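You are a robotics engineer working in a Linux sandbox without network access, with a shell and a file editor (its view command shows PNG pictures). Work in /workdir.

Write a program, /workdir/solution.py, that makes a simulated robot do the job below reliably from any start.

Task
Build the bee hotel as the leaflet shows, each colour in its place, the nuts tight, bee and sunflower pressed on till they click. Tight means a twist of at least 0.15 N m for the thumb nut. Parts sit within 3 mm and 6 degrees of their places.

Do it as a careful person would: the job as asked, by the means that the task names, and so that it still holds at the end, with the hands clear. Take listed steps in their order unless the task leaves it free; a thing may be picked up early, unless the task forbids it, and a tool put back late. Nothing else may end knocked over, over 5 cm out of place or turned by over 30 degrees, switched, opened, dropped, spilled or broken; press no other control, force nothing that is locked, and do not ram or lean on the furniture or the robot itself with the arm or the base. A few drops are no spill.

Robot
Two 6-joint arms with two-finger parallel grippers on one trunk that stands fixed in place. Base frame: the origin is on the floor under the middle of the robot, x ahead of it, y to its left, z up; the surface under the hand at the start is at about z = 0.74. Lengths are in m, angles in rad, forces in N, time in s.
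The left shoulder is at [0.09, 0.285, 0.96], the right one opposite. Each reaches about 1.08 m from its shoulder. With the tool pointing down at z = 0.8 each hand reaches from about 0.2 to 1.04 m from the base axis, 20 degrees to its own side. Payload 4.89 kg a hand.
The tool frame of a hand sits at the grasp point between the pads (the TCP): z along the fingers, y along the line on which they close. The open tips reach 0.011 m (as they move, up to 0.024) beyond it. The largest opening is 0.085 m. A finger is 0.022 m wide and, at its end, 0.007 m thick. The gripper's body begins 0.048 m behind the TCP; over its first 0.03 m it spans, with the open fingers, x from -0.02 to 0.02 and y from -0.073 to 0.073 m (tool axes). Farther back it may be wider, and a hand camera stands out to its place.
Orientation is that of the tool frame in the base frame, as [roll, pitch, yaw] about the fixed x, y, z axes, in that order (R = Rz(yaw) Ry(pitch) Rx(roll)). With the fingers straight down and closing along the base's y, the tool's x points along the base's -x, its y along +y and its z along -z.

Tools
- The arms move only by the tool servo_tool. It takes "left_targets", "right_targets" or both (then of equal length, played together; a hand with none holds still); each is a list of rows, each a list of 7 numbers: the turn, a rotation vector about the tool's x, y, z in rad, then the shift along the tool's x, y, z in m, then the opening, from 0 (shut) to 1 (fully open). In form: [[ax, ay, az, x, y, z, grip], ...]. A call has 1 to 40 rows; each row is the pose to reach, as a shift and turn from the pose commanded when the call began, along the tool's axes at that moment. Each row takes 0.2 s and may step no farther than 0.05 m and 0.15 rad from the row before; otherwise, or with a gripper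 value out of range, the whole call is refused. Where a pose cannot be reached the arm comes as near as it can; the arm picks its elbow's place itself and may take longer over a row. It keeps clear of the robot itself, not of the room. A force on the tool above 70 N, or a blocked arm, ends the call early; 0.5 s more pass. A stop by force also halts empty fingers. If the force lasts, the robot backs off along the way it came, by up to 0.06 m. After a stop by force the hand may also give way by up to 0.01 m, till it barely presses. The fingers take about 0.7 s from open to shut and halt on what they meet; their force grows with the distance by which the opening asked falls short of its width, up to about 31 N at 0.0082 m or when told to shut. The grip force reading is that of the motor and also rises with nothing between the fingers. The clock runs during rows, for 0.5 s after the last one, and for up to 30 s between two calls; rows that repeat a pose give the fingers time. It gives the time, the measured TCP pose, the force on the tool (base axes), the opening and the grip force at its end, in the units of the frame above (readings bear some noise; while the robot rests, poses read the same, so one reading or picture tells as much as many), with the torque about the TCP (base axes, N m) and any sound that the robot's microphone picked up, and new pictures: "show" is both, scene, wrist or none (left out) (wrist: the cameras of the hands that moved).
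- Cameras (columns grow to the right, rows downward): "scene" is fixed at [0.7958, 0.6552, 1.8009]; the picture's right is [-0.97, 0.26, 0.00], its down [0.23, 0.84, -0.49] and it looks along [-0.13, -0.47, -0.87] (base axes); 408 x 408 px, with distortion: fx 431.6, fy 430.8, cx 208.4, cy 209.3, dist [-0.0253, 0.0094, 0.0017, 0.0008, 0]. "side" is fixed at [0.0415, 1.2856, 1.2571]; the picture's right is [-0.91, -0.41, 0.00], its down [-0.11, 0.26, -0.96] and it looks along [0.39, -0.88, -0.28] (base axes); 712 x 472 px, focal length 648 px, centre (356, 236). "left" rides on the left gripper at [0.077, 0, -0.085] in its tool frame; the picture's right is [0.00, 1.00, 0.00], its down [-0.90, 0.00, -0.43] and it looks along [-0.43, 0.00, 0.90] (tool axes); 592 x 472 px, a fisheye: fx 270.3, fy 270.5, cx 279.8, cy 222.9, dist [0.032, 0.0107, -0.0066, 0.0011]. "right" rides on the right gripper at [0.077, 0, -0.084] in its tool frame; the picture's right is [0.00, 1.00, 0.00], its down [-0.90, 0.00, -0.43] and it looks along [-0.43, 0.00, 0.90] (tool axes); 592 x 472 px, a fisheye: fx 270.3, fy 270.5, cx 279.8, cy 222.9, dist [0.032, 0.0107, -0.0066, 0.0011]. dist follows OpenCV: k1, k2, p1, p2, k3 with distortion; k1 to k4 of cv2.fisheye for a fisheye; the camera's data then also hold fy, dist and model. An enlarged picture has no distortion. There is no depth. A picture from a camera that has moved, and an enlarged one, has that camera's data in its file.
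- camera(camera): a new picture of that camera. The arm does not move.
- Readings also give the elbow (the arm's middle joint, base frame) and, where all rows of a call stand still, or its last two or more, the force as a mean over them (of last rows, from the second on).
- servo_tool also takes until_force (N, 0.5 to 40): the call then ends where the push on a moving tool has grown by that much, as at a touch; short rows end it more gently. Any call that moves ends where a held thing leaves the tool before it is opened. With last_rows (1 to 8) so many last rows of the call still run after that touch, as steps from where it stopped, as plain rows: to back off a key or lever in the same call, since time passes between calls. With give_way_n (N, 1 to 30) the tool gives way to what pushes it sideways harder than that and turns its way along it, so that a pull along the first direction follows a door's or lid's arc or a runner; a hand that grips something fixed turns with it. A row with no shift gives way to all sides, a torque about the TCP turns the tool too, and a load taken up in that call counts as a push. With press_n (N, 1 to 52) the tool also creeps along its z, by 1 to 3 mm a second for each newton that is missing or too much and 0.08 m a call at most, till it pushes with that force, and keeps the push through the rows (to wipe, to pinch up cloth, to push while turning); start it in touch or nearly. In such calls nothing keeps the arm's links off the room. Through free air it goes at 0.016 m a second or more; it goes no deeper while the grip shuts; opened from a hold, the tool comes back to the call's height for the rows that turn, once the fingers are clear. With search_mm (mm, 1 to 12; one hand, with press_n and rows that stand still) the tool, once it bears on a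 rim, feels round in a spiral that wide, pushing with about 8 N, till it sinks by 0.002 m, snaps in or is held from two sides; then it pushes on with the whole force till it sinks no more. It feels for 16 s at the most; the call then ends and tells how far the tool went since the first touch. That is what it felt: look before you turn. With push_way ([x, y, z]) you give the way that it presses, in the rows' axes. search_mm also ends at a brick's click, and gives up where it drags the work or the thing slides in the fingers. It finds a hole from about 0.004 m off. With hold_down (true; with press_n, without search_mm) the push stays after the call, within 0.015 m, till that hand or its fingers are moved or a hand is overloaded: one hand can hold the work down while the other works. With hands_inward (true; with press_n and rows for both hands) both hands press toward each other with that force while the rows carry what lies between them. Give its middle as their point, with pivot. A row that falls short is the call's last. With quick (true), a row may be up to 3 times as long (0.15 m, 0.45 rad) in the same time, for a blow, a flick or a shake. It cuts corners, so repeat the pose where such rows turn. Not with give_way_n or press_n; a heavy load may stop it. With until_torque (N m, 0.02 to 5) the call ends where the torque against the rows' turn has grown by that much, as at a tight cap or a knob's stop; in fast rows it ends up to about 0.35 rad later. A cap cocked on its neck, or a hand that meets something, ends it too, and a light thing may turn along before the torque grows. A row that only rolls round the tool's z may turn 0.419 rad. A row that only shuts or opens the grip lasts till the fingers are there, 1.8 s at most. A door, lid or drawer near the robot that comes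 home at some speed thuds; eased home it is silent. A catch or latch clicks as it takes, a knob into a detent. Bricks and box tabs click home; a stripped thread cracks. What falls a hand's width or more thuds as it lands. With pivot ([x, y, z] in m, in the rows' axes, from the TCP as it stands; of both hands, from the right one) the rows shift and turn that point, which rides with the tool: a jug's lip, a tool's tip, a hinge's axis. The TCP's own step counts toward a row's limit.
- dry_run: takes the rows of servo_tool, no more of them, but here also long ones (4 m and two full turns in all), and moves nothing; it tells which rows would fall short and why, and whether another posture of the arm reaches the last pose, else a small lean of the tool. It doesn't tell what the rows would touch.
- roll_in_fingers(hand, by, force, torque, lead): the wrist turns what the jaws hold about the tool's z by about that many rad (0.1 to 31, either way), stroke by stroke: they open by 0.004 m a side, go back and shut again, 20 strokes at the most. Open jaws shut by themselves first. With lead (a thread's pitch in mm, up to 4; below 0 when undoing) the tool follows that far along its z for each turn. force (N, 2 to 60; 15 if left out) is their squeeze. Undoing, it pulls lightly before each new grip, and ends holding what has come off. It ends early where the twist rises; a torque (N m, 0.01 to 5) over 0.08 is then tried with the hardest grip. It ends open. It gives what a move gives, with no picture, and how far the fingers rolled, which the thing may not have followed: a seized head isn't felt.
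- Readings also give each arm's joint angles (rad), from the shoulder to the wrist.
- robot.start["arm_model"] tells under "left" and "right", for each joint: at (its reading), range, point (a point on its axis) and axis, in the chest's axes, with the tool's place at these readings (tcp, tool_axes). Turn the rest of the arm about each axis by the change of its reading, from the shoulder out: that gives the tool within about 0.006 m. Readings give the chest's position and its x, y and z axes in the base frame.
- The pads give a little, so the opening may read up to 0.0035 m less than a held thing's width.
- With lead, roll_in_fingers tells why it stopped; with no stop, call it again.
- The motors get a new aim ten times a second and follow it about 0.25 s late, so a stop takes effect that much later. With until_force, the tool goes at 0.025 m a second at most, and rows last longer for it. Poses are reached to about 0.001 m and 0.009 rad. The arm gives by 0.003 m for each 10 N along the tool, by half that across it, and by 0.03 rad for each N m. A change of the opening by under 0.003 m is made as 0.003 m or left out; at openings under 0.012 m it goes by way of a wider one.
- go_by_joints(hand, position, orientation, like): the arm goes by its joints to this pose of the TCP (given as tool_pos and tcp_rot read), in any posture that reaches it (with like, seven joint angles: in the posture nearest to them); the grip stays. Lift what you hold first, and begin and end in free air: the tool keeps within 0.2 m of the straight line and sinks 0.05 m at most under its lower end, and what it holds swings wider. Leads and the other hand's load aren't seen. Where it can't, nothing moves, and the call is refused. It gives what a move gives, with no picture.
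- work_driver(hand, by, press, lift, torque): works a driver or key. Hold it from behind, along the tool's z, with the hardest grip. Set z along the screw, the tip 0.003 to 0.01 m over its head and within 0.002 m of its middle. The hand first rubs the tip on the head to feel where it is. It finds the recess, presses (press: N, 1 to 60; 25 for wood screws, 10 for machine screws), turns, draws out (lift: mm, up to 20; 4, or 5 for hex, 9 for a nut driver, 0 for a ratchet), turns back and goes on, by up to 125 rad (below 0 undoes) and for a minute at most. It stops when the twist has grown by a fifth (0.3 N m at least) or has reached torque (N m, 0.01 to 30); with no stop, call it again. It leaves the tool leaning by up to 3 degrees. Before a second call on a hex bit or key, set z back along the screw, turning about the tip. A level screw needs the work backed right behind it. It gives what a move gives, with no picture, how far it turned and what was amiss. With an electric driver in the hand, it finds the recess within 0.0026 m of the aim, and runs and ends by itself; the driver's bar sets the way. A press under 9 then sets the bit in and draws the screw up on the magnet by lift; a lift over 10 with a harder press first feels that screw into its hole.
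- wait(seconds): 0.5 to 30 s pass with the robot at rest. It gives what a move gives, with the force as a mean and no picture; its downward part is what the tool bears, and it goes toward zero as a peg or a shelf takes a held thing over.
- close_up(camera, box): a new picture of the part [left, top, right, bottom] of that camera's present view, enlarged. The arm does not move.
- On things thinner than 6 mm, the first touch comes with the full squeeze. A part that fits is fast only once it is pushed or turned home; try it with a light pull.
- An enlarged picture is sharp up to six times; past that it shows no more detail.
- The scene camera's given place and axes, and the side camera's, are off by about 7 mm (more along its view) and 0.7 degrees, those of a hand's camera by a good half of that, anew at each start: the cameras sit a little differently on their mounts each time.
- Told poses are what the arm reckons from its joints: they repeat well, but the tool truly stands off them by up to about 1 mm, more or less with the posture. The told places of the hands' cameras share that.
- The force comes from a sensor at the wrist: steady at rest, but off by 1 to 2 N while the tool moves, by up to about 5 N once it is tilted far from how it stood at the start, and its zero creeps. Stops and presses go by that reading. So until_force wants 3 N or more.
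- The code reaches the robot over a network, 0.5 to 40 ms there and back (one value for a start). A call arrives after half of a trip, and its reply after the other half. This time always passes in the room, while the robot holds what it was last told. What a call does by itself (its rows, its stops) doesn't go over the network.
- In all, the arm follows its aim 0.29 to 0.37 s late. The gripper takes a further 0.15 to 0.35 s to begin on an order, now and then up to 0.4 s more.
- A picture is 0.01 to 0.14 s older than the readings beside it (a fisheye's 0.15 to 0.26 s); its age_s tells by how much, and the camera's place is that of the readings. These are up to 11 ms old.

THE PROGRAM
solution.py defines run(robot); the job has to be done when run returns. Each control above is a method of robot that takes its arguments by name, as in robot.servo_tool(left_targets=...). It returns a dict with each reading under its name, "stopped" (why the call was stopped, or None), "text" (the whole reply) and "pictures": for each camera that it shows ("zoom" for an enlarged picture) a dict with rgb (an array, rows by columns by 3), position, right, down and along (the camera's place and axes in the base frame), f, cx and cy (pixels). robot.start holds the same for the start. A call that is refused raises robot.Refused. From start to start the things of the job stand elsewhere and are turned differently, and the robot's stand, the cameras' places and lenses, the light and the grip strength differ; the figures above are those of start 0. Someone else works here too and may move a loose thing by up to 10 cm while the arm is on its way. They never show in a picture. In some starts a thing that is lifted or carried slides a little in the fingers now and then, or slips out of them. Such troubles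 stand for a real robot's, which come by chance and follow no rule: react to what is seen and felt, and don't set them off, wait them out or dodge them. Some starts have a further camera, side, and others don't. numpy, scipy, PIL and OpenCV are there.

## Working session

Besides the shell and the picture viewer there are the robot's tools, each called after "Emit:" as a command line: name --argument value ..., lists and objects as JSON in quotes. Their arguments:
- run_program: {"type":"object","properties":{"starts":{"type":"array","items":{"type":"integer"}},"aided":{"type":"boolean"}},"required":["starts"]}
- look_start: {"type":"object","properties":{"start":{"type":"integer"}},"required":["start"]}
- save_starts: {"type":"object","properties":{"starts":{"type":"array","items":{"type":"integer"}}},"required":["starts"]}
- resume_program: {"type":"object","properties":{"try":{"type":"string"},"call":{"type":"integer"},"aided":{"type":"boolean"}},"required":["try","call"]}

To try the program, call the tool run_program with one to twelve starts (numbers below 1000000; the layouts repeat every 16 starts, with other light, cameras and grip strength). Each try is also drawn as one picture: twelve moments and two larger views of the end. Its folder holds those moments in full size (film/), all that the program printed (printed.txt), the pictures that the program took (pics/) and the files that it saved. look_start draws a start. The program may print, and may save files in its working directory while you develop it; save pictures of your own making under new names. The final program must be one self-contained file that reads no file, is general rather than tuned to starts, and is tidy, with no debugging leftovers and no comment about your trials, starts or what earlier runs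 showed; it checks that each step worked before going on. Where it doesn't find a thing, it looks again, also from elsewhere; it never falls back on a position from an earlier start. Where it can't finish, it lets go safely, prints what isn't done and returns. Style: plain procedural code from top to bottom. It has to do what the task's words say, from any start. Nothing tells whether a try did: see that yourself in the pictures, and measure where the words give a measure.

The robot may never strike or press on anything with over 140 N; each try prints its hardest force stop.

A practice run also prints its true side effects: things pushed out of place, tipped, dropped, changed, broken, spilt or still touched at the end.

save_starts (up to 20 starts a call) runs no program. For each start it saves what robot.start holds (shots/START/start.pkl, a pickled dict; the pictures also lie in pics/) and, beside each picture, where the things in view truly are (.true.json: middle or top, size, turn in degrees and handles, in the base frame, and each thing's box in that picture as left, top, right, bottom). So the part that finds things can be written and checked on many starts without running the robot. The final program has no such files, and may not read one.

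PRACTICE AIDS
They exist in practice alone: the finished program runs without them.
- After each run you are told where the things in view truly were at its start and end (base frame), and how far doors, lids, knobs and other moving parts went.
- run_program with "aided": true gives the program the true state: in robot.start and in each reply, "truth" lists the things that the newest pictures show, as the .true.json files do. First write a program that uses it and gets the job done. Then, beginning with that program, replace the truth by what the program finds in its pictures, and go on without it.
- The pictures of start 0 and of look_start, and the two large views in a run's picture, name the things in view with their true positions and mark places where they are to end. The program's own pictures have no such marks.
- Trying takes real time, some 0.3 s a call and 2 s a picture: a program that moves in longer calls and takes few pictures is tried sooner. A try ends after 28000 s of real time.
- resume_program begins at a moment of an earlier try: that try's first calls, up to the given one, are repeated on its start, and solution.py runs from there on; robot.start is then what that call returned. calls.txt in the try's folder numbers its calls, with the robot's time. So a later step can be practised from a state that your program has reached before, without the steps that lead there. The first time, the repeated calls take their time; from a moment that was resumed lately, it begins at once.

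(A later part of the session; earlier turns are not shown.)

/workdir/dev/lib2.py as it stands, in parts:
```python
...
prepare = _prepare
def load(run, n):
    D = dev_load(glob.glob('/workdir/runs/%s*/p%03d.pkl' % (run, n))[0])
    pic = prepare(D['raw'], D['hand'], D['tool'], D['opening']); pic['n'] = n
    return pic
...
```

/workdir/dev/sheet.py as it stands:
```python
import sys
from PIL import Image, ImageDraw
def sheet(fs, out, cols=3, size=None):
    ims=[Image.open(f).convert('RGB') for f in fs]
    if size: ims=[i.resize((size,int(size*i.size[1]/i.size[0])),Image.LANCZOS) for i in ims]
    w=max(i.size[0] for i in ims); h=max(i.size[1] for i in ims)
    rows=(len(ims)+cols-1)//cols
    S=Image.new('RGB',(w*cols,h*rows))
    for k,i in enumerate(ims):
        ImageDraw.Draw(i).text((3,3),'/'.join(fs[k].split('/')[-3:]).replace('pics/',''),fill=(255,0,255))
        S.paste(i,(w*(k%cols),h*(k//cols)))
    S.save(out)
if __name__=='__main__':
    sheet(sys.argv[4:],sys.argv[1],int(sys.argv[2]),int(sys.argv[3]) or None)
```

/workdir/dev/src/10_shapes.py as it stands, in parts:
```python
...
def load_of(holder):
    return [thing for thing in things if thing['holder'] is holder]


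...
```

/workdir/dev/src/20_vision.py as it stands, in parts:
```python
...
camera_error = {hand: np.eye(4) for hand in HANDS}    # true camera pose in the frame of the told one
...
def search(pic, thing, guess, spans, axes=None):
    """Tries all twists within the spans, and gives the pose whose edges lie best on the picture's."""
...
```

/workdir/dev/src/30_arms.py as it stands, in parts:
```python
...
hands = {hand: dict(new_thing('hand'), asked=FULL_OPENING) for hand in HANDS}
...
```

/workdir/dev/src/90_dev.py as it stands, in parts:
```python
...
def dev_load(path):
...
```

```bash
cd /workdir/dev/src; cat 50_look.py 60_handle.py
```

```text
# ---------------------------------------------------------------- looking

def wide_picture(hand, reply):
    return prepare(reply['pictures'][hand], hand, tool_of(hand), hands[hand]['opening'], load_of(hands[hand]))


def zoom(hand, points):
    """An enlarged picture of these points."""
    lens = hands[hand]['lens']
    pixels = project(dict(lens, told=tool_of(hand) @ inv(lens['tool']) @ lens['told']), points)
    size = np.array(lens['rgb'].shape[1::-1])
    side = np.clip(np.ptp(pixels, axis=0).max() + 12, 96, 400)
    corner = np.clip((pixels.min(0) + pixels.max(0) - side) / 2, 0, size - side - 1)
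    reply = call('close_up', camera=hand, box=[int(v) for v in (*corner, *(corner + side))])
    return prepare(reply['pictures']['zoom'], hand, tool_of(hand), hands[hand]['opening'])


def surroundings(thing, margin):
    points = points_of([thing])[::5]
    return np.vstack([points + [x, y, 0] for x in (-margin, margin) for y in (-margin, margin)])


def survey_pictures():
    """Pictures of the whole table, taken from somewhat different places each time."""
    link['surveys'] += 1
    shift = polar(35 * (link['surveys'] > 1), 130 * link['surveys'])
    pics = []
    for hand, ys in (('left', (370, 90)), ('right', (-170, -450))):
        stops = [(x, y) for y, xs in zip(ys, ((480, 650, 810), (810, 650, 480))) for x in xs]
        for x, y in stops if hand == 'right' else stops[::-1]:
            goal = frame(x + shift[0], y + shift[1], 1065) @ pointing_down(0, 0.25 if x > 800 else 0)
            while not reaches(hand, goal, 5):
                goal = frame(x=-10) @ goal
            travel(hand, goal, None if load_of(hands[hand]) else FULL_OPENING)
            pics.append(wide_picture(hand, call('camera', camera=hand)))
    return pics


# For a search of the table: the size of a cell, the turns to try in degrees, and the least score.
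SEARCHES = {
    'table': (10, [0], 0.4), 'leaflet': (5, range(-12, 13, 2), 0.4), 'board': (4, range(0, 360, 6), 0.3),
    'rack': (3, range(-180, 0, 5), 0.3), 'rim': (2, range(0, 60, 6), 0.45), 'slat': (2, range(0, 180, 6), 0.5),
    'cane': (2, [0], 0.33), 'sunflower': (2, [0], 0.45), 'nut': (2, [0], 0.42), 'bee': (2, range(0, 360, 20), 0.25)}

# What lies on the table, the largest first: kind, colour and how many.
KIT = (('rim', None, 1), ('rack', 'yellow', 1), ('rack', 'white', 1), ('slat', 'yellow', 3), ('slat', 'white', 3),
       ('cane', 'green', 3), ('cane', 'brown', 1), ('cane', 'beige', 3), ('sunflower', None, 1), ('nut', None, 3),
       ('bee', None, 1))


def table_area():
    x, y = first('table')['pose'][:2, 3]
    return x - 370, x + 340, y - 620, y + 620


def find(pics, thing, area, turns=None, avoid=()):
    """Searches the area for a thing, and tells whether it is there; turns count from its known one."""
    cell, all_turns, least = SEARCHES[thing['kind']]
    yaws = np.radians(all_turns) if turns is None else yaw_of(thing['pose']) + np.radians(turns)
    score, pose = match(pics, thing, area, cell, yaws, avoid=avoid)
    print('  find', name_of(thing), round(score, 2), pose[:2, 3].round(), np.degrees(yaw_of(pose)).round())  # dev
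    if score > least:
        thing['pose'] = pose
    return score > least


def find_furniture(pics):
    for kind in ('table', 'leaflet', 'board'):
        thing = first(kind) or new_thing(kind)
        if not find(pics, thing, (550, 1000, -350, 200) if kind == 'table' else table_area()):
            raise Trouble(f'the {kind} was not found')
        things[:] = others_than(thing) + [thing]


def find_parts(pics):
    """Checks the places of the known things, and searches the table for those that are missing."""
    for thing in [thing for thing in things if thing['holder'] is None]:
        if thing['kind'] in ('board', 'rack'):
            find(pics, thing, around(thing['pose'], 130), range(-45, 46, 3))
        elif thing['kind'] in GRIPS and not find(pics, thing, around(thing['pose'], 6), [0]):
            forget(thing)
    for kind, colour, count in KIT:
        for _ in range(count - len(all_like(kind, colour))):
            thing = new_thing(kind, colour)
            new = [thing] + [new_thing('slat', colour, slot, thing) for slot in RACK_SLOTS if kind == 'rack']
            standing = [other for other in things if other['holder'] is None]
            things.extend(new)
            if not find(pics, thing, table_area(), avoid=standing):
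                del things[-len(new):]


def spread_views(hand, point, count):
    """Poses from which a hand's camera sees the point, turned and leaning as differently as the arm allows."""
    points, boxes = points_of(resting_things()), gripper_boxes(FULL_OPENING)
    leans = [(0, 0)] + [polar(lean, bearing) for lean in (0.3, 0.55) for bearing in range(0, 360, 45)]
    poses = [twist([*lean, 0, *point]) @ pointing_down(yaw) @ frame(-25, 0, -185)
             for lean in leans for yaw in np.radians(range(0, 360, 45))]
    poses = [pose for pose in poses if reaches(hand, pose, 12) and clearance(hand, pose, boxes, points) > 30]
    traits = np.array([np.r_[2.5 * pose[:2, 2], pose[:2, 0]] for pose in poses])
    chosen = [0] if poses else []
    while 0 < len(chosen) < min(count, len(poses)):
        chosen.append(norm(traits[:, None] - traits[chosen], axis=2).min(1).argmax())
    return sorted((poses[k] for k in chosen), key=lambda pose: posture(hand, pose)[2])


def calibrate(hand):
    """Finds how a hand's camera sits on its mount, from views of the board."""
    board, seen = first('board'), []
    for view in spread_views(hand, board['pose'][:3, 3] + 30 * UP, 6):
        travel(hand, view, FULL_OPENING)
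        pic = zoom(hand, surroundings(board, 6))
        yaws = yaw_of(board['pose']) + np.radians(range(-6, 7, 2))
        pose = match([pic], board, around(board['pose'], 25), 1.5, yaws)[1]
        pose, share, hits = measure(pic, board, pose, [.03, .03, .05, 8, 8, 15], (5, 4, 3, 2, 1, 0.6))
        print('  view share %.2f hits %d' % (share, hits))  # dev
        if share > 0.55 and hits > 200:
            seen.append(observe(pic, board, pose, 0.6))
    if len(seen) < 3:
        raise Trouble(f'the {hand} camera did not see the board well')

    def all_misses(change):
        return np.concatenate([misses(one, board['pose'] @ twist(change[:6]), one['pic']['told'] @ twist(change[6:]))
                               for one in seen])

    change = np.zeros(12)
    for noise in (8, 3, 1):
        change = solve(all_misses, change, [.001, .001, .1, 20, 20, 1, .01, .01, .01, 4, 4, 8], noise)
    print('calibrated', hand, len(seen), change[6:9].round(4), change[9:].round(2), change[:6].round(3), np.median(abs(all_misses(change))).round(3))  # dev
    if np.median(abs(all_misses(change))) > 0.5:
        raise Trouble('the views of the board do not agree')
    camera_error[hand] = twist(change[6:])
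    board['pose'] = board['pose'] @ twist(change[:6])
    table_height[hand] = board['pose'][2, 3]


# The turns, in degrees from the known one, that are tried when a part is looked at closely.
CLOSE_TURNS = {'cane': [0], 'nut': [0], 'slat': range(-6, 7, 2), 'board': range(-6, 7, 2),
               'sunflower': range(-18, 18, 4), 'bee': range(0, 360, 8),
               'rim': [a + b for a in range(0, 360, 60) for b in range(-6, 7, 3)]}


def locate(hand, thing, radius):
    """Measures a resting part that should lie within the radius of its known place."""
    pic = zoom(hand, surroundings(thing, radius))
    known = pose_of(thing)
    base = RACK_SLOTS[0][2, 3] if thing['holder'] else 0.0
    turns = np.radians(CLOSE_TURNS[thing['kind']])
    turning = len(turns) > 1
    score, pose = match([pic], thing, around(known, radius), 1.0, yaw_of(known) + turns, base)
    guesses = [pose, frame(*known[:2, 3], pose[2, 3], yaw_of(pose))] + [pose @ frame(yaw=np.pi)] * (thing['kind'] == 'bee')
    spans = [0, 0, 0.06 * turning, 12 if thing['kind'] == 'slat' else 3, 3, 0]
    fits = [measure(pic, thing, search(pic, thing, guess, spans), [0, 0, 0.1 * turning, 2, 2, 0.15]) for guess in guesses]
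    pose, share, hits = max(fits, key=lambda one: one[1])
    print('  shares', np.round([one[1] for one in fits], 2), end='')  # dev
    print('  locate', name_of(thing), 'score %.2f share %.2f hits %d' % (score, share, hits), (pose - known)[:3, 3].round(2), np.degrees(wrapped(yaw_of(pose) - yaw_of(known))).round(1))  # dev
    if score < 0.4 or share < 0.5 or hits < 15:
        dev_show(pic, 'locate failed')  # dev
        raise Missing(f'the {name_of(thing)} is not where it was')
    set_pose(thing, pose)
    dev_show(pic, 'locate')  # dev


def measure_hotel(hand):
    """Measures where the board, with all that is fitted to it, stands now."""
    board = first('board')
    pic = zoom(hand, surroundings(board, 3))
    pose = search(pic, board, board['pose'], [0, 0, 0.15, 12, 12, 0])
    pose, share, hits = measure(pic, board, pose, [.002, .002, .03, 3, 3, 0.7], (1.5, 1.0, 1.0))
    print('  hotel share %.2f hits %d' % (share, hits), (pose - board['pose'])[:3, 3].round(2), np.degrees(wrapped(yaw_of(pose) - yaw_of(board['pose']))).round(2), pose[:2, 2].round(4))  # dev
    if share < 0.66 or hits < 40:
        dev_show(pic, 'hotel failed')  # dev
        raise Missing('the board is not where it was')
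    board['pose'] = frame(*pose[:3, 3], yaw_of(pose))
    dev_show(pic, 'hotel')  # dev


def measure_in_hand(hand, thing):
    """Measures how a part sits between the pads, where it may have slid or turned."""
    pic = zoom(hand, surroundings(thing, 4))
    axes = tool_of(hand) @ frame(z=fingertip_reach(hands[hand]['opening']) - 6)
    sag = 0.02 if thing['kind'] == 'rim' else 0.004
    for spans in ([0, 0.15, 0, 6, 1.5, 6], [0, 0.5, 0, 14, 0.8, 14]):
        pose = search(pic, thing, pose_of(thing), spans, axes)
        pose, share, hits = measure(pic, thing, pose, [sag, .03, .006, 1, .5, 1], axes=axes)
        change = inv(axes) @ pose @ inv(pose_of(thing)) @ axes  # dev
        print('  in hand share %.2f hits %d' % (share, hits), change[:3, 3].round(2), Rotation.from_matrix(change[:3, :3]).as_rotvec().round(4))  # dev
        if share > 0.7 and hits > 15:
            set_pose(thing, pose)
            dev_show(pic, 'inhand')  # dev
            return True
    dev_show(pic, 'inhand failed')  # dev
    return False


def height_over_place(hand, thing):
    """Measures how far a part on the board stands above its place; gives None where it is not seen."""
    pic = zoom(hand, surroundings(thing, 8))
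    known = pose_of(thing)
    fits = [measure(pic, thing, search(pic, thing, known, [0, 0, 0, 1.5, 1.5, rise]), [.01, .01, .01, .7, .7, 2])
            for rise in (3, 25)]
    pose, share, hits = max(fits, key=lambda one: one[1])
    print('  fitted share %.2f hits %d' % (share, hits), (inv(known) @ pose)[:3, 3].round(2), np.round([one[1] for one in fits], 2))  # dev
    dev_show(pic, 'fitted')  # dev
    return pose[2, 3] - known[2, 3] if share > 0.6 and hits > 15 else None


# ---------------------------------------------------------------- handling a part

def grips(hand, thing):
    return abs(hands[hand]['opening'] - GRIPS[thing['kind']]['width'] + 0.4) < 3


def grasp(plan):
    """Looks at a thing from above and again from close by, and shuts the fingers on it."""
    hand, thing = plan['hand'], plan['thing']
    grip, known = GRIPS[thing['kind']], pose_of(thing)
    depth = depth_of(thing)
    print('pick', name_of(thing), hand, plan['tilt'], round(plan['cost'], 1), plan.get('direct'), known[:2, 3].round())  # dev
    travel(hand, raised(known @ plan['grasp'], depth + HOVER), grip['width'] + grip['spare'])
    for height, radius in ((HOVER, 12), (6, 4)):
        if height < HOVER:
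            move(hand, raised(pose_of(thing) @ plan['grasp'], depth + height), 5.0)
        locate(hand, thing, radius)
        if abs(wrapped(yaw_of(pose_of(thing)) - yaw_of(known))) > 0.2:
            return False
    if move(hand, pose_of(thing) @ plan['grasp'], 4.0, until_force=6)['stopped']:
        raise Missing(f'the fingers met something beside the {name_of(thing)}')
    reply = set_opening(hand, 0)
    print('  shut %.1f' % hands[hand]['opening'], reply[hand + '_grip_force'], hands[hand]['force'], (tool_of(hand) - pose_of(thing) @ plan['grasp'])[:3, 3].round(2))  # dev
    if not grips(hand, thing):
        raise Missing(f'the fingers missed the {name_of(thing)}')
    return True


def lift(plan):
    """Takes up the part that the fingers have shut on."""
    hand, thing = plan['hand'], plan['thing']
    held = inv(tool_of(hand)) @ pose_of(thing)
    held[1, 3] = inv(plan['grasp'])[1, 3]
    thing.update(holder=hands[hand], pose=held, plan=plan)
    if move(hand, raised(tool_of(hand), 20), 5.0)['stopped'] or not grips(hand, thing):
        raise Trouble(f'the {name_of(thing)} did not come up')


def tool_for(thing, pose):
    return pose @ inv(thing['pose'])


def lower(hand, thing, target, mouth, end):
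    """Lowers a held part toward the target until it touches, slowly at the mouth and at the end.

    Heights count from the target; it returns the height that the part got to."""
    for stages in ([(mouth + 4, 4.0)], [(max(mouth - 3, end), 1.2), (min(mouth - 3, end + 4), 4.0), (end, 1.2)]):
        height = pose_of(thing)[2, 3] - target[2, 3]
        poses = between(hand, tool_of(hand), tool_for(thing, raised(target, height - 1.2)), 4.0)
        for goal, step in stages:
            if end <= goal < height - 2:
                poses += between(hand, poses[-1], tool_for(thing, raised(target, goal)), step + 0.4)
                height = goal
        reply = play(hand, poses, until_force=5)
        print('  lowered', bool(reply['stopped']), (pose_of(thing) - target)[:3, 3].round(2), hands[hand]['force'])  # dev
        if reply['stopped']:
            break
    if not grips(hand, thing):
        raise Trouble(f'the {name_of(thing)} slipped out')
    return pose_of(thing)[2, 3] - target[2, 3]


def let_go(hand, thing):
    """Opens the fingers a little and draws them up until they are clear of the part."""
    set_opening(hand, hands[hand]['opening'] + LETTING_GO)
    move(hand, raised(tool_of(hand), depth_of(thing) + 18), 5.0)


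def set_down(hand, thing):
    """Stands a held part on a free spot of the table."""
    points = points_of(resting_things())
    width = GRIPS[thing['kind']]['width'] + LETTING_GO
    spots = [spot @ frame(yaw=turn) for spot in free_spots(thing) for turn in ALL_ROUND]
    costs = [cost_at(hand, tool_for(thing, spot), width, points, CARRY_HEIGHT) for spot in spots]
    if min(costs, default=np.inf) == np.inf:
        raise Trouble(f'there is no free spot for the {name_of(thing)}')
    spot = spots[np.argmin(costs)]
    spot[2, 3] = table_height[hand]
    print('set down', name_of(thing), spot[:3, 3].round())  # dev
    travel(hand, tool_for(thing, raised(spot, 70)))
    measure_in_hand(hand, thing)
    if lower(hand, thing, spot, 0, -3) > 4:
        raise Missing('something lies on the spot that was free')
    thing.update(holder=None, pose=spot, moves=thing['moves'] + 1)
    let_go(hand, thing)


def within_reach(board_pose):
    """Whether a hand that points straight down gets over every place on the board."""
    return all(any(posture(hand, frame(*(board_pose @ place)[:2, 3], board_pose[2, 3] + 180) @ pointing_down())[1]
                   < LONGEST_STRETCH - 6 for hand in HANDS) for _, _, place in STEPS)


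def draw_board_nearer():
    """Slides the board by a stud, as little as will bring all its places within reach."""
    board = first('board')
    points = points_of([thing for thing in resting_things() if thing is not board and thing['holder'] is not board])
    shifts = (frame(*polar(length, bearing)) for length in range(10, 150, 5) for bearing in range(120, 241, 10))
    for shift in shifts:
        target = shift @ board['pose']
        if within_reach(frame(x=10) @ target) and cKDTree(points).query(points_of([dict(board, pose=target)]))[0].min() > 15:
            plan = cheapest_plan(board, [target], TILTS)
            if plan['cost'] < np.inf:
                break
    else:
        raise Trouble('the board cannot be brought within reach')
    if grasp(plan):
        print('draw board', shift[:2, 3].round())  # dev
        move(plan['hand'], shift @ tool_of(plan['hand']), 3.0, until_force=15)
        board['pose'] = tool_of(plan['hand']) @ inv(plan['grasp'])
        let_go(plan['hand'], board)
        find_parts(survey_pictures())
```

```bash
cd /workdir/dev/src; cat 70_fit.py 80_run.py 90_dev.py; cd ..; cat lib2.py x4.py x5.py dg.py
```

```text
# ---------------------------------------------------------------- fitting a part

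# For each kind: the height over its place at which it begins to fit, and how near it must come in the fingers.
FITS = {'cane': (30, 24), 'slat': (10, 5), 'rim': (18, 2.5), 'nut': (9, 7.3), 'sunflower': (6, 3), 'bee': (6, 3)}
TIGHT = 0.2                  # N m at the wrist: the twist asked for, and a margin for the sensor's noise
THREAD_PITCH = 1.0


def put_in_place(hand, thing, place):
    """Carries a part over its place and lowers it in; where it sticks, it looks and tries again."""
    board = first('board')
    mouth, near_enough = FITS[thing['kind']]
    height = CARRY_HEIGHT - 8 - place[2, 3]
    tool = tool_for(thing, board['pose'] @ place)
    if not (reaches(hand, tool, -4) and reaches(hand, raised(tool, height), -4)):
        set_down(hand, thing)
        raise Trouble(f'the {name_of(thing)} has to be taken anew')
    travel(hand, raised(tool, height))
    for offset in ((0, 0), (0, 0), polar(0.9, 0), polar(0.9, 120), polar(0.9, 240)):
        if not grips(hand, thing):
            raise Trouble(f'the {name_of(thing)} slipped out')
        measure_in_hand(hand, thing)
        measure_hotel(hand)
        left = lower(hand, thing, board['pose'] @ frame(*offset) @ place, 66 if thing['colour'] == 'white' else mouth,
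                     release_height(thing) or -2.5)
        if left < near_enough:
            thing.update(holder=board, pose=place)
            return
        move(hand, raised(tool_of(hand), 9), 3.0)
    raise Trouble(f'the {name_of(thing)} does not go in')


def press(hand, force):
    play(hand, [tool_of(hand)] * 12, press_n=force, push_way=[float(v) for v in -tool_of(hand)[2, :3]])


def push_home(hand, thing, force):
    """Presses on a part with the shut fingertips, and returns how far it then stands above its place."""
    tool = pose_of(thing) @ thing['plan']['grasp']
    lowest_tip = np.array([-11 * np.sign(round(tool[2, 0], 1)), 0, fingertip_reach(0)])
    spot = raised(pose_of(thing) @ thing['plan']['seat'], GRIPS[thing['kind']]['top'])
    tool[:3, 3] += spot[:3, 3] - carried(tool, lowest_tip)
    travel(hand, raised(tool, 35), 0.0)
    touched = move(hand, raised(tool, -5), 2.0, until_force=5)['stopped']
    if touched:
        press(hand, force)
    height = tool_of(hand)[2, 3] - tool[2, 3]
    print('  pushed', bool(touched), round(height, 2), hands[hand]['force'])  # dev
    move(hand, raised(tool_of(hand), 25), 5.0)
    if not touched:
        forget(thing)
        raise Missing(f'the {name_of(thing)} is not in its place')
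    return height


def check_seated(hand, thing):
    height = height_over_place(hand, thing)
    if (height is None or height > 1.8) and push_home(hand, thing, 10) > 2.2:
        raise Trouble(f'the {name_of(thing)} does not go home')


def check_clicked(hand, thing):
    for force in (25, 40, None):
        if 'snap' in link['heard'] or 'click' in link['heard']:
            return
        if force:
            push_home(hand, thing, force)
    raise Trouble(f'the {name_of(thing)} does not click')


def roll(hand, angle, step, **options):
    """Turns the wrist about the line of the fingers; an angle above 0 screws a nut on."""
    count = int(np.ceil(abs(angle) / step))
    rows = [[0, 0, float(angle * (k + 1) / count), 0, 0, 0, hands[hand]['asked'] / FULL_OPENING] for k in range(count)]
    return call('servo_tool', **{hand + '_targets': rows}, **options)


def tool_on_nut(hand, nut, wrist_roll, height):
    upright = frame(*raised(pose_of(nut), height)[:3, 3])
    return upright @ grasp_at('nut', frame(yaw=posture(hand, upright @ pointing_down())[0] + wrist_roll), 0)


def free_rolls(hand, nut):
    """The widest range over which the wrist can roll above a nut with the hand clear of all that stands around."""
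    points = points_of([thing for thing in resting_things() if thing['holder'] is None and thing['kind'] != 'board'])
    blocked = [-2.9] + [angle for angle in np.arange(-2.7, 2.8, 0.2)
                        if clearance(hand, tool_on_nut(hand, nut, angle, 0), gripper_boxes(40), points) < 12] + [2.9]
    widest = np.diff(blocked).argmax()
    return blocked[widest] + 0.2, blocked[widest + 1] - 0.2


def start_thread(hand, nut):
    """Gives a nut that rests on the tip of its stud a first part turn, so that it stays on."""
    stud = frame(*pose_of(nut)[:3, 3])
    angle = np.clip(posture(hand, tool_of(hand))[2] - free_rolls(hand, nut)[0], 0.1, 1.5)
    play(hand, [stud @ frame(yaw=-a) @ inv(stud) @ tool_of(hand) for a in np.linspace(0, angle, 13)], press_n=3)


def screw_on(hand, nut, height):
    """Spins a nut down in strokes, then turns it on in small steps, and tells whether the twist got high enough.

    The hand presses down as it turns, so that the hotel does not turn along on the table."""
    low, high = free_rolls(hand, nut)
    stroke, idle, twists = max(0.4, high - low - 0.8), [], []
    for _ in range(12):
        reply = move(hand, tool_on_nut(hand, nut, high, max(height, 0.0)), 4.0, until_force=6)
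        idle.append(reply[hand + '_torque'][2])
        if not reply['stopped']:
            set_opening(hand, 0)
        if not grips(hand, nut):
            raise Trouble('the fingers did not get hold of the nut')
        print('  stroke %.1f h %.1f z %.1f idle %.2f' % (stroke, height, (tool_of(hand) - tool_on_nut(hand, nut, high, 0))[2, 3], idle[-1]), end='')  # dev
        reply = roll(hand, stroke, 0.4, press_n=7, until_torque=0.1)
        print(' -> roll %.2f T %.2f z %.1f' % (posture(hand, tool_of(hand))[2], reply[hand + '_torque'][2], (tool_of(hand) - tool_on_nut(hand, nut, high, 0))[2, 3]), hands[hand]['force'], reply['time_s'])  # dev
        if reply['stopped']:
            break
        set_opening(hand, GRIPS['nut']['width'] + GRIPS['nut']['spare'])
        roll(hand, -stroke, 0.4)
        height -= stroke / (2 * np.pi) * THREAD_PITCH
    else:
        return False
    for _ in range(8):
        twists.append(roll(hand, 0.1, 0.1, press_n=8)[hand + '_torque'][2] - np.mean(idle))
        if sum(reading >= TIGHT for reading in twists) == 2:
            break
    print('  twists', np.round(twists, 2), 'z %.1f' % (tool_of(hand) - tool_on_nut(hand, nut, high, 0))[2, 3])  # dev
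    return sum(reading >= TIGHT for reading in twists) == 2


def tighten(hand, nut):
    """Screws a nut on until it is tight, and sees that it then lies on the rim."""
    tight = False
    for _ in range(7):
        travel(hand, tool_on_nut(hand, nut, free_rolls(hand, nut)[1], 32), GRIPS['nut']['width'] + GRIPS['nut']['spare'])
        measure_hotel(hand)
        height = height_over_place(hand, nut)
        if height is None:
            forget(nut)
            raise Missing('the nut is not on its stud')
        if tight and height < 2.5:
            return
        tight = screw_on(hand, nut, height)
        let_go(hand, nut)
    raise Trouble('the nut does not get tight')


def fit(kind, colour, place):
    """Goes on with a step of the leaflet from where it stands, and tells whether it is done."""
    board = first('board')
    parts = [thing for thing in all_like(kind, colour) if not thing['done']]
    if not parts:
        raise Missing(f'no {name_of(new_thing(kind, colour))} is to be seen')
    thing = next((one for one in parts if one['holder'] and one['holder']['kind'] != 'rack'), None)
    if thing is None:
        if not within_reach(board['pose']) and not any(rim['done'] for rim in all_like('rim', None)):
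            draw_board_nearer()
            return False
        plan = plan_for(parts, place)
        thing = plan['thing']
        if not grasp(plan):
            return False
        lift(plan)
        if not plan['direct']:
            set_down(plan['hand'], thing)
            return False
    hand, snaps_on = thing['plan']['hand'], kind in ('sunflower', 'bee')
    if thing['holder'] is not board:
        link['heard'] = ''
        put_in_place(hand, thing, place @ frame(yaw=thing['plan']['turn']))
        if kind == 'nut':
            start_thread(hand, thing)
        if snaps_on:
            press(hand, 20)
        let_go(hand, thing)
    if snaps_on:
        check_clicked(hand, thing)
    if kind == 'nut':
        tighten(hand, thing)
    else:
        check_seated(hand, thing)
    thing['done'] = True
    return True


# ---------------------------------------------------------------- the job

def begin(robot):
    link['robot'] = robot
    take_readings(robot.start)
    for hand, state in hands.items():
        state['shoulder'] = 1000 * (np.array(robot.start['chest position']) + robot.start['arm_model'][hand]['point'][0])
        state['lens'] = wide_picture(hand, robot.start)


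def look_round():
    pics = survey_pictures()
    find_furniture(pics)
    for hand in HANDS[::-1]:
        calibrate(hand)
    find_parts(pics)
    return True


def free_hands():
    """Takes both hands up out of the work, and tells whether a part has slipped out of one."""
    slipped = False
    for hand, state in hands.items():
        for thing in load_of(state):
            set_opening(hand, 0)
            if not grips(hand, thing):
                forget(thing)
                slipped = True
        if state['asked'] == 0 and not load_of(state):
            set_opening(hand, state['opening'] + LETTING_GO)
        move(hand, at_carry_height(hand, tool_of(hand), boxes_with_load(hand)), 8.0)
    return slipped


def persist(action, *arguments):
    """Repeats an action until it is done; after a trouble it frees the hands and, if need be, looks round again."""
    trouble, look_again = None, False
    for _ in range(9):
        try:
            if trouble:
                look_again |= free_hands()
            if look_again:
                find_parts(survey_pictures())
            trouble, look_again = None, False
            if action(*arguments):
                return
        except Trouble as new_trouble:
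            trouble = new_trouble
            look_again |= isinstance(trouble, Missing)
            print(f'Trouble: {trouble}.')
            dev_save()  # dev
    raise trouble or Trouble('the step makes no headway')


def withdraw(hand):
    """Stands what a hand still holds on the table, and takes the hand away from the work."""
    try:
        for thing in load_of(hands[hand]):
            set_down(hand, thing)
        park(hand)
    except Trouble as trouble:
        print(f'The {hand} hand stays where it is: {trouble}.')


def run(robot):
    begin(robot)
    steps = list(STEPS)
    try:
        persist(look_round)
        while steps:
            dev_save()  # dev
            persist(fit, *steps[0])
            steps.pop(0)
        print('The bee hotel is built.')
    except Trouble as trouble:
        print(f'Stopped, as {trouble}. Not done:', ', '.join(name_of(new_thing(*step[:2])) for step in steps))
        with contextlib.suppress(Trouble):
            free_hands()
    for hand in HANDS:
        withdraw(hand)


# ---- practice hooks
import pickle, os, time, copy, builtins
def print(*a, **k):
    with open('log.txt', 'a') as f: builtins.print(*a, file=f, **k)
DEV = dict(n=0, calls=0, raw=[])
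_call = call
def call(control, **arguments):
    reply = _call(control, **arguments)
    DEV['calls'] += 1
    for line in reply['text'].split('\n'):
        if 'sound' in line.lower() or 'hear' in line.lower(): print('    [call %d] %s' % (DEV['calls'], line))
    if reply.get('stopped'): print('    [call %d] stopped: %s' % (DEV['calls'], reply['stopped'].replace('the force on the tool changed by as much as was asked; the commanded pose now lies on the row\'s line, as far along as the tool got', 'touch').replace('the torque grew by the amount asked; the commanded pose is now the measured one', 'twist at')))
    return reply
_prepare = prepare
def prepare(raw, hand, tool, opening, load=()):
    pic = _prepare(raw, hand, tool, opening, load)
    DEV['n'] += 1; pic['n'] = DEV['n']
    light = {h: {k: v for k, v in s.items() if k != 'lens'} for h, s in hands.items()}
    L = [dict(t, plan=t.get('plan') and dict(t['plan'], thing=None), holder=None, held_by=next((h for h in HANDS if t['holder'] is hands[h]), None), holder_at=next((i for i, o in enumerate(things) if o is t['holder']), None)) for t in things]
    pickle.dump(dict(raw=raw, hand=hand, tool=tool, opening=opening, things=L, hands=light, camera_error=camera_error, table_height=table_height, table_tint=table_tint, call=DEV['calls']), open('p%03d.pkl' % DEV['n'], 'wb'))
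    return pic
def dev_show(pic, name):
    im = np.ascontiguousarray(pic['rgb'][..., ::-1].astype(np.uint8))
    for t in things:
        if t['kind'] in ('table', 'leaflet') or t['done']: continue
        if norm(pose_of(t)[:2, 3] - pic['tool'][:2, 3]) > 170: continue
        P, _ = edges_in_view(pic, t, pose_of(t))
        if len(P):
            for u in project(pic, carried(pose_of(t), P)):
                if abs(u).max() < 2000: cv2.circle(im, tuple(int(v) for v in np.round(u * 16)), 14, (255, 0, 255), -1, cv2.LINE_AA, 4)
    cv2.putText(im, '%d %s' % (pic['n'], name), (4, 20), 0, .7, (0, 0, 255), 2)
    cv2.imwrite('v%03d.jpg' % pic['n'], im)
    print('      (v%03d call %d)' % (pic['n'], DEV['calls']))
def dev_save():
    L = [dict(t, plan=t.get('plan') and dict(t['plan'], thing=None), holder=None, held_by=next((h for h in HANDS if t['holder'] is hands[h]), None), holder_at=next((i for i, o in enumerate(things) if o is t['holder']), None)) for t in things]
    pickle.dump(dict(things=L, hands={h: {k: v for k, v in s.items()} for h, s in hands.items()}, camera_error=camera_error, table_height=table_height, table_tint=table_tint), open('state%04d.pkl' % DEV['calls'], 'wb'))
    print('  [state at call %d]' % DEV['calls'])
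def dev_load(path):
    D = pickle.load(open(path, 'rb'))
    things[:] = D['things']
    for h in HANDS: hands[h].update(D['hands'][h])
    for t in things:
        t['holder'] = hands[t['held_by']] if t['held_by'] else things[t['holder_at']] if t['holder_at'] is not None else None
    for t in things:
        t.setdefault('moves', 0)
        if t.get('plan'): t['plan']['thing'] = t
    camera_error.update(D['camera_error']); table_height.update(D['table_height']); table_tint.update(D['table_tint'])
    return D
np.set_printoptions(suppress=True, linewidth=200)
import glob
for _f in sorted(glob.glob('/workdir/dev/src/[0-9]*.py')): exec(compile(open(_f).read(), _f, 'exec'))
prepare = _prepare
def load(run, n):
    D = dev_load(glob.glob('/workdir/runs/%s*/p%03d.pkl' % (run, n))[0])
    pic = prepare(D['raw'], D['hand'], D['tool'], D['opening']); pic['n'] = n
    return pic
def change_in(axes, a, b):
    c = inv(axes) @ b @ inv(a) @ axes
    return np.r_[Rotation.from_matrix(c[:3, :3]).as_rotvec().round(3), c[:3, 3].round(2)]
def run(robot):
    link['robot'] = robot; dev_load('/workdir/runs/017_start1/state0053.pkl'); DEV['calls'] = 53; take_readings(robot.start)
    persist(fit, *STEPS[14])
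def look_at(hand, point, tag):
    for k, view in enumerate(spread_views(hand, point, 2)):
        travel(hand, view, FULL_OPENING); pic = zoom(hand, point + np.array([[x, y, z] for x in (-110, 110) for y in (-110, 110) for z in (0, 40)]))
        dev_show(pic, tag)
def run(robot):
    f = round(robot.start['pictures']['left']['f'], 3); rng = np.random.default_rng(int(f * 1000))
    begin(robot); look_round(); dev_save()
    real = f in [270.3, 270.3, 270.3]
    order = [7, 1, 10, 8, 4, 11, 14, 9, 17, 12, 18, 0] * 3 if real else [7, 10, 1, 4, 14, 17, 18, 0, 8, 11, 2, 5, 15, 9, 12, 13]
    for k in order:
        kind, colour, place = STEPS[k]; thing = None
        try:
            parts = all_like(kind, colour)
            if not parts: continue
            plan = plan_for(parts, place); thing, hand = plan['thing'], plan['hand']
            if not grasp(plan) and not grasp(plan): continue
            home, holder = pose_of(thing), thing['holder']
            lift(plan)
            goal = raised(tool_for(thing, first('board')['pose'] @ place @ frame(yaw=plan['turn'])), 100 - place[2, 3])
            if not plan['direct']: goal = tool_for(thing, raised(free_spots(thing)[0] @ frame(yaw=plan['turn']), 70))
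            if not real:
                way = way_to(hand, goal); n = int(rng.integers(1, max(2, len(way) - 6))); rows = []
                for i, pose in enumerate(way[:min(n + 4, 38)]):
                    c = inv(tool_of(hand)) @ pose; turn = Rotation.from_matrix(c[:3, :3]).as_rotvec()
                    if norm(turn) > 2.7: break
                    rows.append([*map(float, turn), *map(float, c[:3, 3] / 1000), 0.0 if i < n else (GRIPS[kind]['width'] + 6) / 85])
                hands[hand]['asked'] = GRIPS[kind]['width'] + 6
                call('servo_tool', **{hand + '_targets': rows}); set_opening(hand, hands[hand]['asked'])
                raise Trouble('dropped on purpose at row %d of %d' % (n, len(way)))
            travel(hand, goal); measure_in_hand(hand, thing)
            travel(hand, tool_for(thing, raised(home, 75))); measure_in_hand(hand, thing)
            left = lower(hand, thing, home, 10, -2.5)
            thing['holder'] = holder; set_pose(thing, home); let_go(hand, thing)
        except Trouble as t:
            print('Trouble:', t, name_of(thing) if thing else '', tool_of(hand)[:3, 3].round())
            if thing is None: continue
            forget(thing)
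            try:
                free_hands()
                spot = tool_of(hand)[:3, 3].copy(); spot[2] = 750
                look_at(hand, spot, 'fallen ' + name_of(thing))
            except Trouble as t: print('Trouble again', t)
    survey_pictures(); dev_save()
import sys, re, glob
import numpy as np
for d in sys.argv[1:]:
  for f in sorted(glob.glob('/workdir/runs/%s*/log.txt' % d), key=lambda f: int(re.search(r'start(\d+)', f).group(1))):
    L = open(f).read().split('\n'); print('==', f.split('/')[-2], 'grip', [l.split()[2] for l in L if l.startswith('  shut')][:1])
    pick = ''
    for i, l in enumerate(L):
        nxt = L[i + 1].strip() if i + 1 < len(L) and '(v' in L[i + 1] else ''
        if l.startswith('pick'): pick = ' '.join(l.split()[1:5])
        m = re.search(r'share ([\d.]+) hits (\d+)', l)
        show = False
        if l.startswith(('Trouble', 'Stopped', 'The ', 'draw', 'set down', 'Traceback', '  pushed')) or 'Error' in l or re.match(r' -?\d\.\d\d/', l): show = True
        if 'heard' in l and 'snap' not in l: show = True
        if 'stopped' in l and 'touch' not in l and 'twist at' not in l: show = True
        if m and not l.startswith('  view') and (float(m.group(1)) < .74 or int(m.group(2)) < 20): show = True
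        if l.startswith('  view') and float(m.group(1)) < .7: show = True
        if l.startswith('calibrated') and (float(l.split()[-1]) > .2 or int(l.split()[2]) < 6): show = True
        if l.startswith('  twists') and (len(l.split()) > 9): show = True
        if l.startswith('  lowered True') and not re.search('bee|sunflower', pick):
            z = float(re.search(r'\[(.*?)\]', l).group(1).split()[2])
            if z > (7.3 if 'nut' in pick else 2): show = True
        if l.startswith('  find') and not re.search('table|leaflet', l):
            sc = float(re.search(r' (-?\d\.\d+) \[', l).group(1))
            if sc < .45: show = True
        if re.match(r' -?\d\.\d\d/', l): l = ' tw ' + ' '.join(t.split('/')[0].replace('0.', '.') for t in l.split() if '/' in t) + ' dz ' + [t for t in l.split() if '/' in t][-1].split('/')[2]
        m = re.match(r'  in hand share ([\d.]+) hits (\d+) \[(.*?)\] \[(.*?)\]', l)
        if m and (abs(np.array(m.group(3).split(), float)).max() > 3.5 or abs(np.array(m.group(4).split(), float)).max() > .06): show = True
        if show: print('  ', l.strip()[:170], nxt, '<' + pick + '>' if not l.startswith((' tw', 'The bee')) else '')
```

```bash
cd /workdir; ls runs | tail -20; grep -n -B3 -A3 "v107" runs/021_start32/log.txt; cat dev/reg.py; python3 dev/sheet.py pics/tmp.png 3 420 runs/021_start32/v107.jpg runs/021_start32/v049.jpg runs/021_start32/v050.jpg runs/021_start32/v166.jpg runs/021_start32/v125.jpg runs/021_start24/v127.jpg
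```

```text
019_start22
019_start23
020_start24
020_start25
020_start26
020_start27
020_start28
020_start29
020_start30
020_start31
020_start32
020_start33
020_start34
020_start35
021_start24
021_start26
021_start32
021_start36
021_start37
021_start38
286-      (v106 call 374)
287-  in hand share 0.63 hits 46 [-4.15  1.68  5.26] [ 0.0073 -0.0922  0.0008]
288-  in hand share 0.32 hits 12 [14.7  -0.09 14.5 ] [-0.     -0.3076 -0.0014]
289:      (v107 call 377)
290-  lowered False [ 0.03 -0.39 14.08] [ 0.2 -0.7  0.3]
291-    [call 379] stopped: stopped in row 6 (left hand): touch
292-  lowered True [ 0.43 -0.46 10.28] [ 0.2 -1.1  1.2]
import sys, re, time
exec(open('/workdir/dev/lib2.py').read())
print = builtins.print
dev_show = lambda *a: None
mode, pat, kinds = sys.argv[1], sys.argv[2], sys.argv[3]
for f in sorted(glob.glob('/workdir/runs/%s*/printed.txt' % pat) + glob.glob('/workdir/runs/%s*/log.txt' % pat)):
    run_ = f.split('/')[-2]; L = open(f).read().split('\n'); kind = None
    for i, l in enumerate(L):
        if l.startswith('pick'): kind = re.search('cane|slat|rim|nut|sunflower|bee|board', l).group(0)
        if (' ' + mode + ' ') in l and 'share' in l and '(v' in L[i + 1] and re.match(kinds, kind):
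            n = int(re.search(r'v(\d+)', L[i + 1]).group(1)); pic = load(run_ + '/', n) if False else None
            D = dev_load('/workdir/runs/%s/p%03d.pkl' % (run_, n)); pic = prepare(D['raw'], D['hand'], D['tool'], D['opening'])
            zoom = lambda *a: pic
            tip = carried(D['tool'], np.array([0, 0, 50.]))
            cands = [t for t in things if t['kind'] == kind and not t['done']]
            if mode == 'fitted': cands = [t for t in cands if t['holder'] is first('board')]
            thing = min(cands, key=lambda t: norm(pose_of(t)[:2, 3] - tip[:2]))
            print(run_[4:], n, end=' '); t0 = time.process_time()
            try:
                if mode == 'locate': locate(D['hand'], thing, 12 if '(v' not in L[i - 1] else 4)
                elif mode == 'fitted': height_over_place(D['hand'], thing)
                else: measure_in_hand(D['hand'], thing)
            except Trouble as e: print('   ', e)
            if time.process_time() - t0 > 5: print('     slow %.1f' % (time.process_time() - t0))
```

View /workdir/pics/tmp.png

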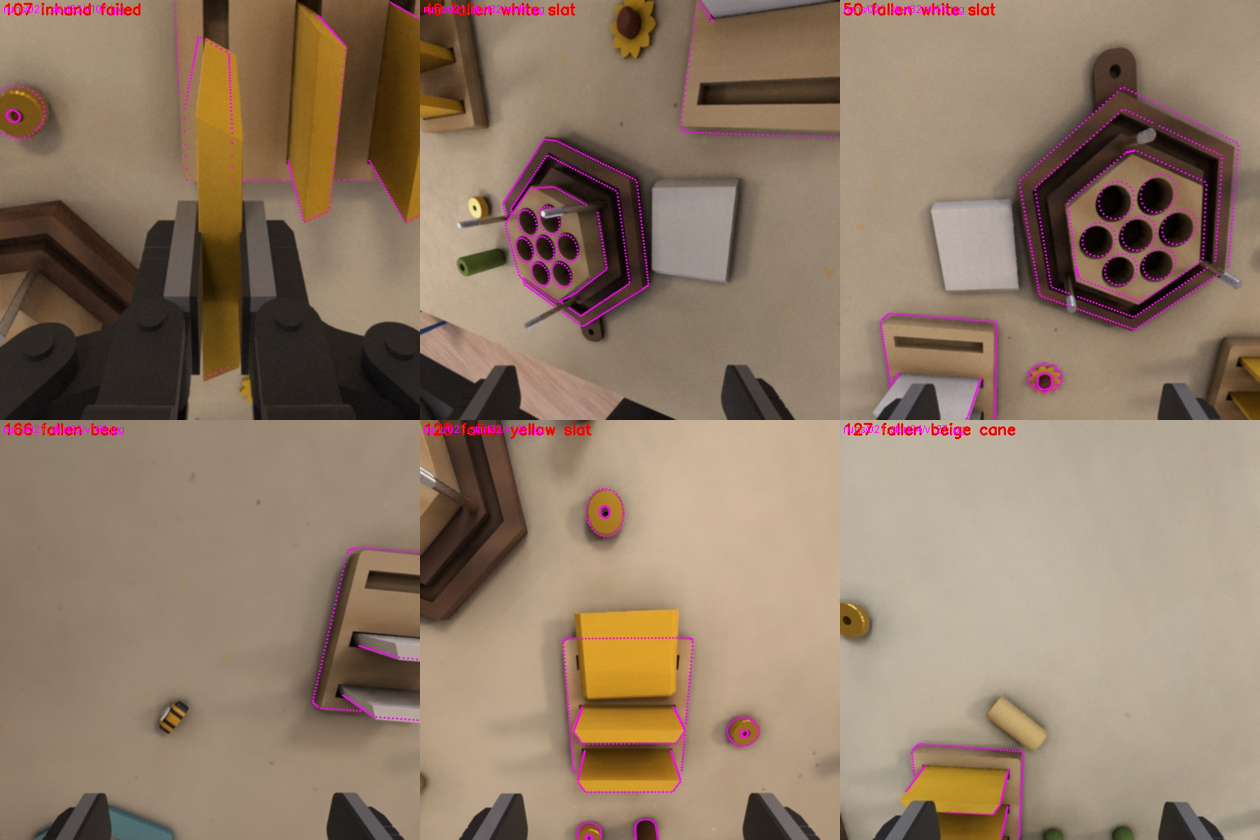

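```bash
cd /workdir/dev; cp -r src src_old3; cat > t9.py <<'EOF'
exec(open('/workdir/dev/lib2.py').read())
print = builtins.print
dev_show = lambda *a: None
import re
for run_ in ('021_start32','021_start24','020_start28'):
  L = open('/workdir/runs/%s/log.txt' % run_).read().split('\n')
  for i, l in enumerate(L):
    if 'in hand share' in l and '(v' in L[i + 1]:
        n = int(re.search(r'v(\d+)', L[i + 1]).group(1))
        D = dev_load('/workdir/runs/%s/p%03d.pkl' % (run_, n)); pic = prepare(D['raw'], D['hand'], D['tool'], D['opening'])
        th = load_of(hands[D['hand']])[0]
        m = re.search(r'share ([\d.]+) hits (\d+) \[(.*?)\]', l); ch = np.array(m.group(3).split(), float)
        y0 = th['pose'][1, 3] - inv(th['plan']['grasp'])[1, 3]
        print(run_, n, D['hand'], th['kind'], m.group(1), 'before %.2f after %.2f camy %.2f' % (y0, y0 + ch[1], (inv(D['tool']) @ pic['told'])[1, 3]), 'diff %.2f' % (y0 + ch[1] - (inv(D['tool']) @ pic['told'])[1, 3]), camera_error[D['hand']][:3,3].round(1))
EOF
python3 t9.py | awk 'NR%3==0' | head -70
```

```text
021_start32 33 left cane 0.97 before 0.00 after 1.12 camy 1.16 diff -0.04 [ 0.8 -2.5 -2.4]
021_start32 38 right slat 0.98 before -0.16 after -0.34 camy -0.15 diff -0.19 [-5.3  4.  -3.2]
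021_start32 45 right cane 1.00 before 0.00 after -0.07 camy -0.13 diff 0.06 [-5.3  4.  -3.2]
021_start32 54 right nut 1.00 before -0.19 after -0.20 camy 0.04 diff -0.24 [-5.3  4.  -3.2]
021_start32 62 right sunflower 1.00 before 0.00 after 0.06 camy 0.14 diff -0.08 [-5.3  4.  -3.2]
021_start32 67 right slat 1.00 before -0.55 after 0.21 camy 0.27 diff -0.05 [-5.3  4.  -3.2]
021_start32 74 left cane 0.96 before 0.00 after 0.74 camy 0.88 diff -0.14 [ 0.8 -2.5 -2.4]
021_start32 79 right slat 0.92 before -0.00 after -0.06 camy 0.10 diff -0.16 [-5.3  4.  -3.2]
021_start32 86 right slat 1.00 before 0.00 after 0.55 camy 0.19 diff 0.36 [-5.3  4.  -3.2]
021_start32 91 left slat 1.00 before 0.28 after 0.68 camy 0.94 diff -0.27 [ 0.8 -2.5 -2.4]
021_start32 98 left slat 0.93 before 0.00 after -0.19 camy -0.62 diff 0.43 [ 0.8 -2.5 -2.4]
021_start32 103 right nut 1.00 before 0.30 after 0.19 camy 0.06 diff 0.13 [-5.3  4.  -3.2]
021_start32 110 right sunflower 1.00 before 0.00 after 0.00 camy -0.01 diff 0.01 [-5.3  4.  -3.2]
021_start32 115 right slat 0.99 before -0.27 after -0.04 camy 0.10 diff -0.14 [-5.3  4.  -3.2]
021_start32 122 left cane 0.99 before 0.00 after 0.72 camy 0.55 diff 0.17 [ 0.8 -2.5 -2.4]
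021_start32 130 left cane 1.00 before 0.81 after 0.01 camy 0.10 diff -0.09 [ 0.8 -2.5 -2.4]
021_start32 137 left slat 1.00 before 0.00 after 0.64 camy 0.56 diff 0.08 [ 0.8 -2.5 -2.4]
021_start32 142 right cane 1.00 before -0.20 after 0.13 camy 0.21 diff -0.08 [-5.3  4.  -3.2]
021_start32 149 right nut 1.00 before 0.00 after -0.15 camy -0.18 diff 0.03 [-5.3  4.  -3.2]
021_start32 154 left slat 0.97 before -0.96 after 0.88 camy 1.10 diff -0.21 [ 0.8 -2.5 -2.4]
021_start32 161 right slat 1.00 before 0.00 after -0.59 camy -0.16 diff -0.43 [-5.3  4.  -3.2]
021_start32 170 left cane 0.97 before 0.00 after 0.61 camy 0.67 diff -0.06 [ 0.8 -2.5 -2.4]
021_start24 30 right slat 0.99 before -0.31 after 0.20 camy 0.28 diff -0.09 [ 0.2 -0.6  1.7]
021_start24 37 right slat 1.00 before 0.00 after 0.07 camy -0.06 diff 0.13 [ 0.2 -0.6  1.7]
021_start24 42 right slat 1.00 before -0.04 after 0.04 camy -0.07 diff 0.11 [ 0.2 -0.6  1.7]
021_start24 49 right slat 1.00 before 0.00 after 0.13 camy 0.01 diff 0.12 [ 0.2 -0.6  1.7]
021_start24 54 right nut 1.00 before 0.37 after -0.21 camy -0.15 diff -0.06 [ 0.2 -0.6  1.7]
021_start24 66 left slat 0.97 before 0.00 after 0.12 camy 0.23 diff -0.11 [ 0.7  1.2 -4.4]
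021_start24 71 right bee 0.88 before -0.31 after -0.20 camy -0.03 diff -0.17 [ 0.2 -0.6  1.7]
021_start24 78 right slat 1.00 before 0.00 after 0.05 camy -0.22 diff 0.27 [ 0.2 -0.6  1.7]
021_start24 83 right cane 1.00 before -0.16 after -0.31 camy -0.19 diff -0.12 [ 0.2 -0.6  1.7]
021_start24 90 right slat 1.00 before 0.00 after -0.10 camy -0.18 diff 0.08 [ 0.2 -0.6  1.7]
021_start24 95 left cane 1.00 before 0.67 after 0.12 camy 0.40 diff -0.28 [ 0.7  1.2 -4.4]
021_start24 102 right nut 1.00 before 0.00 after -0.11 camy -0.39 diff 0.28 [ 0.2 -0.6  1.7]
021_start24 107 right slat 1.00 before 0.16 after -0.04 camy -0.25 diff 0.21 [ 0.2 -0.6  1.7]
021_start24 114 right bee 0.92 before 0.00 after -0.01 camy -0.05 diff 0.04 [ 0.2 -0.6  1.7]
021_start24 119 left cane 0.99 before 0.76 after 0.27 camy 0.59 diff -0.32 [ 0.7  1.2 -4.4]
021_start24 126 right cane 1.00 before 0.00 after 0.21 camy -0.07 diff 0.28 [ 0.2 -0.6  1.7]
021_start24 135 right slat 1.00 before 0.00 after -0.16 camy -0.07 diff -0.09 [ 0.2 -0.6  1.7]
021_start24 140 left cane 0.99 before 0.05 after -0.65 camy 0.40 diff -1.04 [ 0.7  1.2 -4.4]
021_start24 147 right nut 1.00 before 0.00 after 0.12 camy 0.03 diff 0.09 [ 0.2 -0.6  1.7]
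021_start24 152 right slat 1.00 before 0.36 after 0.42 camy 0.22 diff 0.20 [ 0.2 -0.6  1.7]
021_start24 159 right bee 0.96 before 0.00 after 0.08 camy -0.03 diff 0.11 [ 0.2 -0.6  1.7]
021_start24 164 left cane 0.99 before 0.20 after 0.61 camy 0.78 diff -0.18 [ 0.7  1.2 -4.4]
020_start28 39 left cane 0.96 before 0.00 after -0.20 camy -0.39 diff 0.19 [-1.1  1.3 -1. ]
020_start28 54 right cane 0.99 before 0.00 after 0.11 camy -0.11 diff 0.22 [ 1.  -2.3  8.6]
020_start28 69 left slat 1.00 before 0.00 after 1.00 camy 0.94 diff 0.06 [-1.1  1.3 -1. ]
020_start28 84 right slat 0.99 before 0.00 after -0.19 camy 0.04 diff -0.23 [ 1.  -2.3  8.6]
020_start28 100 left nut 1.00 before 0.00 after -0.35 camy -0.52 diff 0.17 [-1.1  1.3 -1. ]
020_start28 119 right nut 1.00 before 0.00 after 0.01 camy -0.02 diff 0.03 [ 1.  -2.3  8.6]
020_start28 132 right sunflower 0.65 before -0.58 after -0.78 camy -0.28 diff -0.50 [ 1.  -2.3  8.6]
```

```bash
cd /workdir; python3 -c "import scipy,cv2,numpy;print(scipy.__version__,cv2.__version__,numpy.__version__)"; cat > dev/t10.py <<'EOF'
exec(open('/workdir/dev/lib2.py').read())
print = builtins.print
ims=[]
for run_, n in (('021_start24',127),('021_start24',128),('021_start32',166),('021_start32',167),('021_start32',124),('021_start32',126)):
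    D = pickle.load(open('/workdir/runs/%s/p%03d.pkl' % (run_, n),'rb')); im = D['raw']['rgb'][..., ::-1]; print(im.shape)
    cv2.imwrite('/workdir/pics/f%d.png' % n, im)
EOF
python3 dev/t10.py; python3 dev/sheet.py pics/tmp.png 3 520 pics/f127.png pics/f128.png pics/f166.png pics/f167.png pics/f124.png pics/f126.png
```

```text
1.16.1 4.12.0 2.3.5
(592, 592, 3)
(592, 592, 3)
(592, 592, 3)
(592, 592, 3)
(592, 592, 3)
(592, 592, 3)
```

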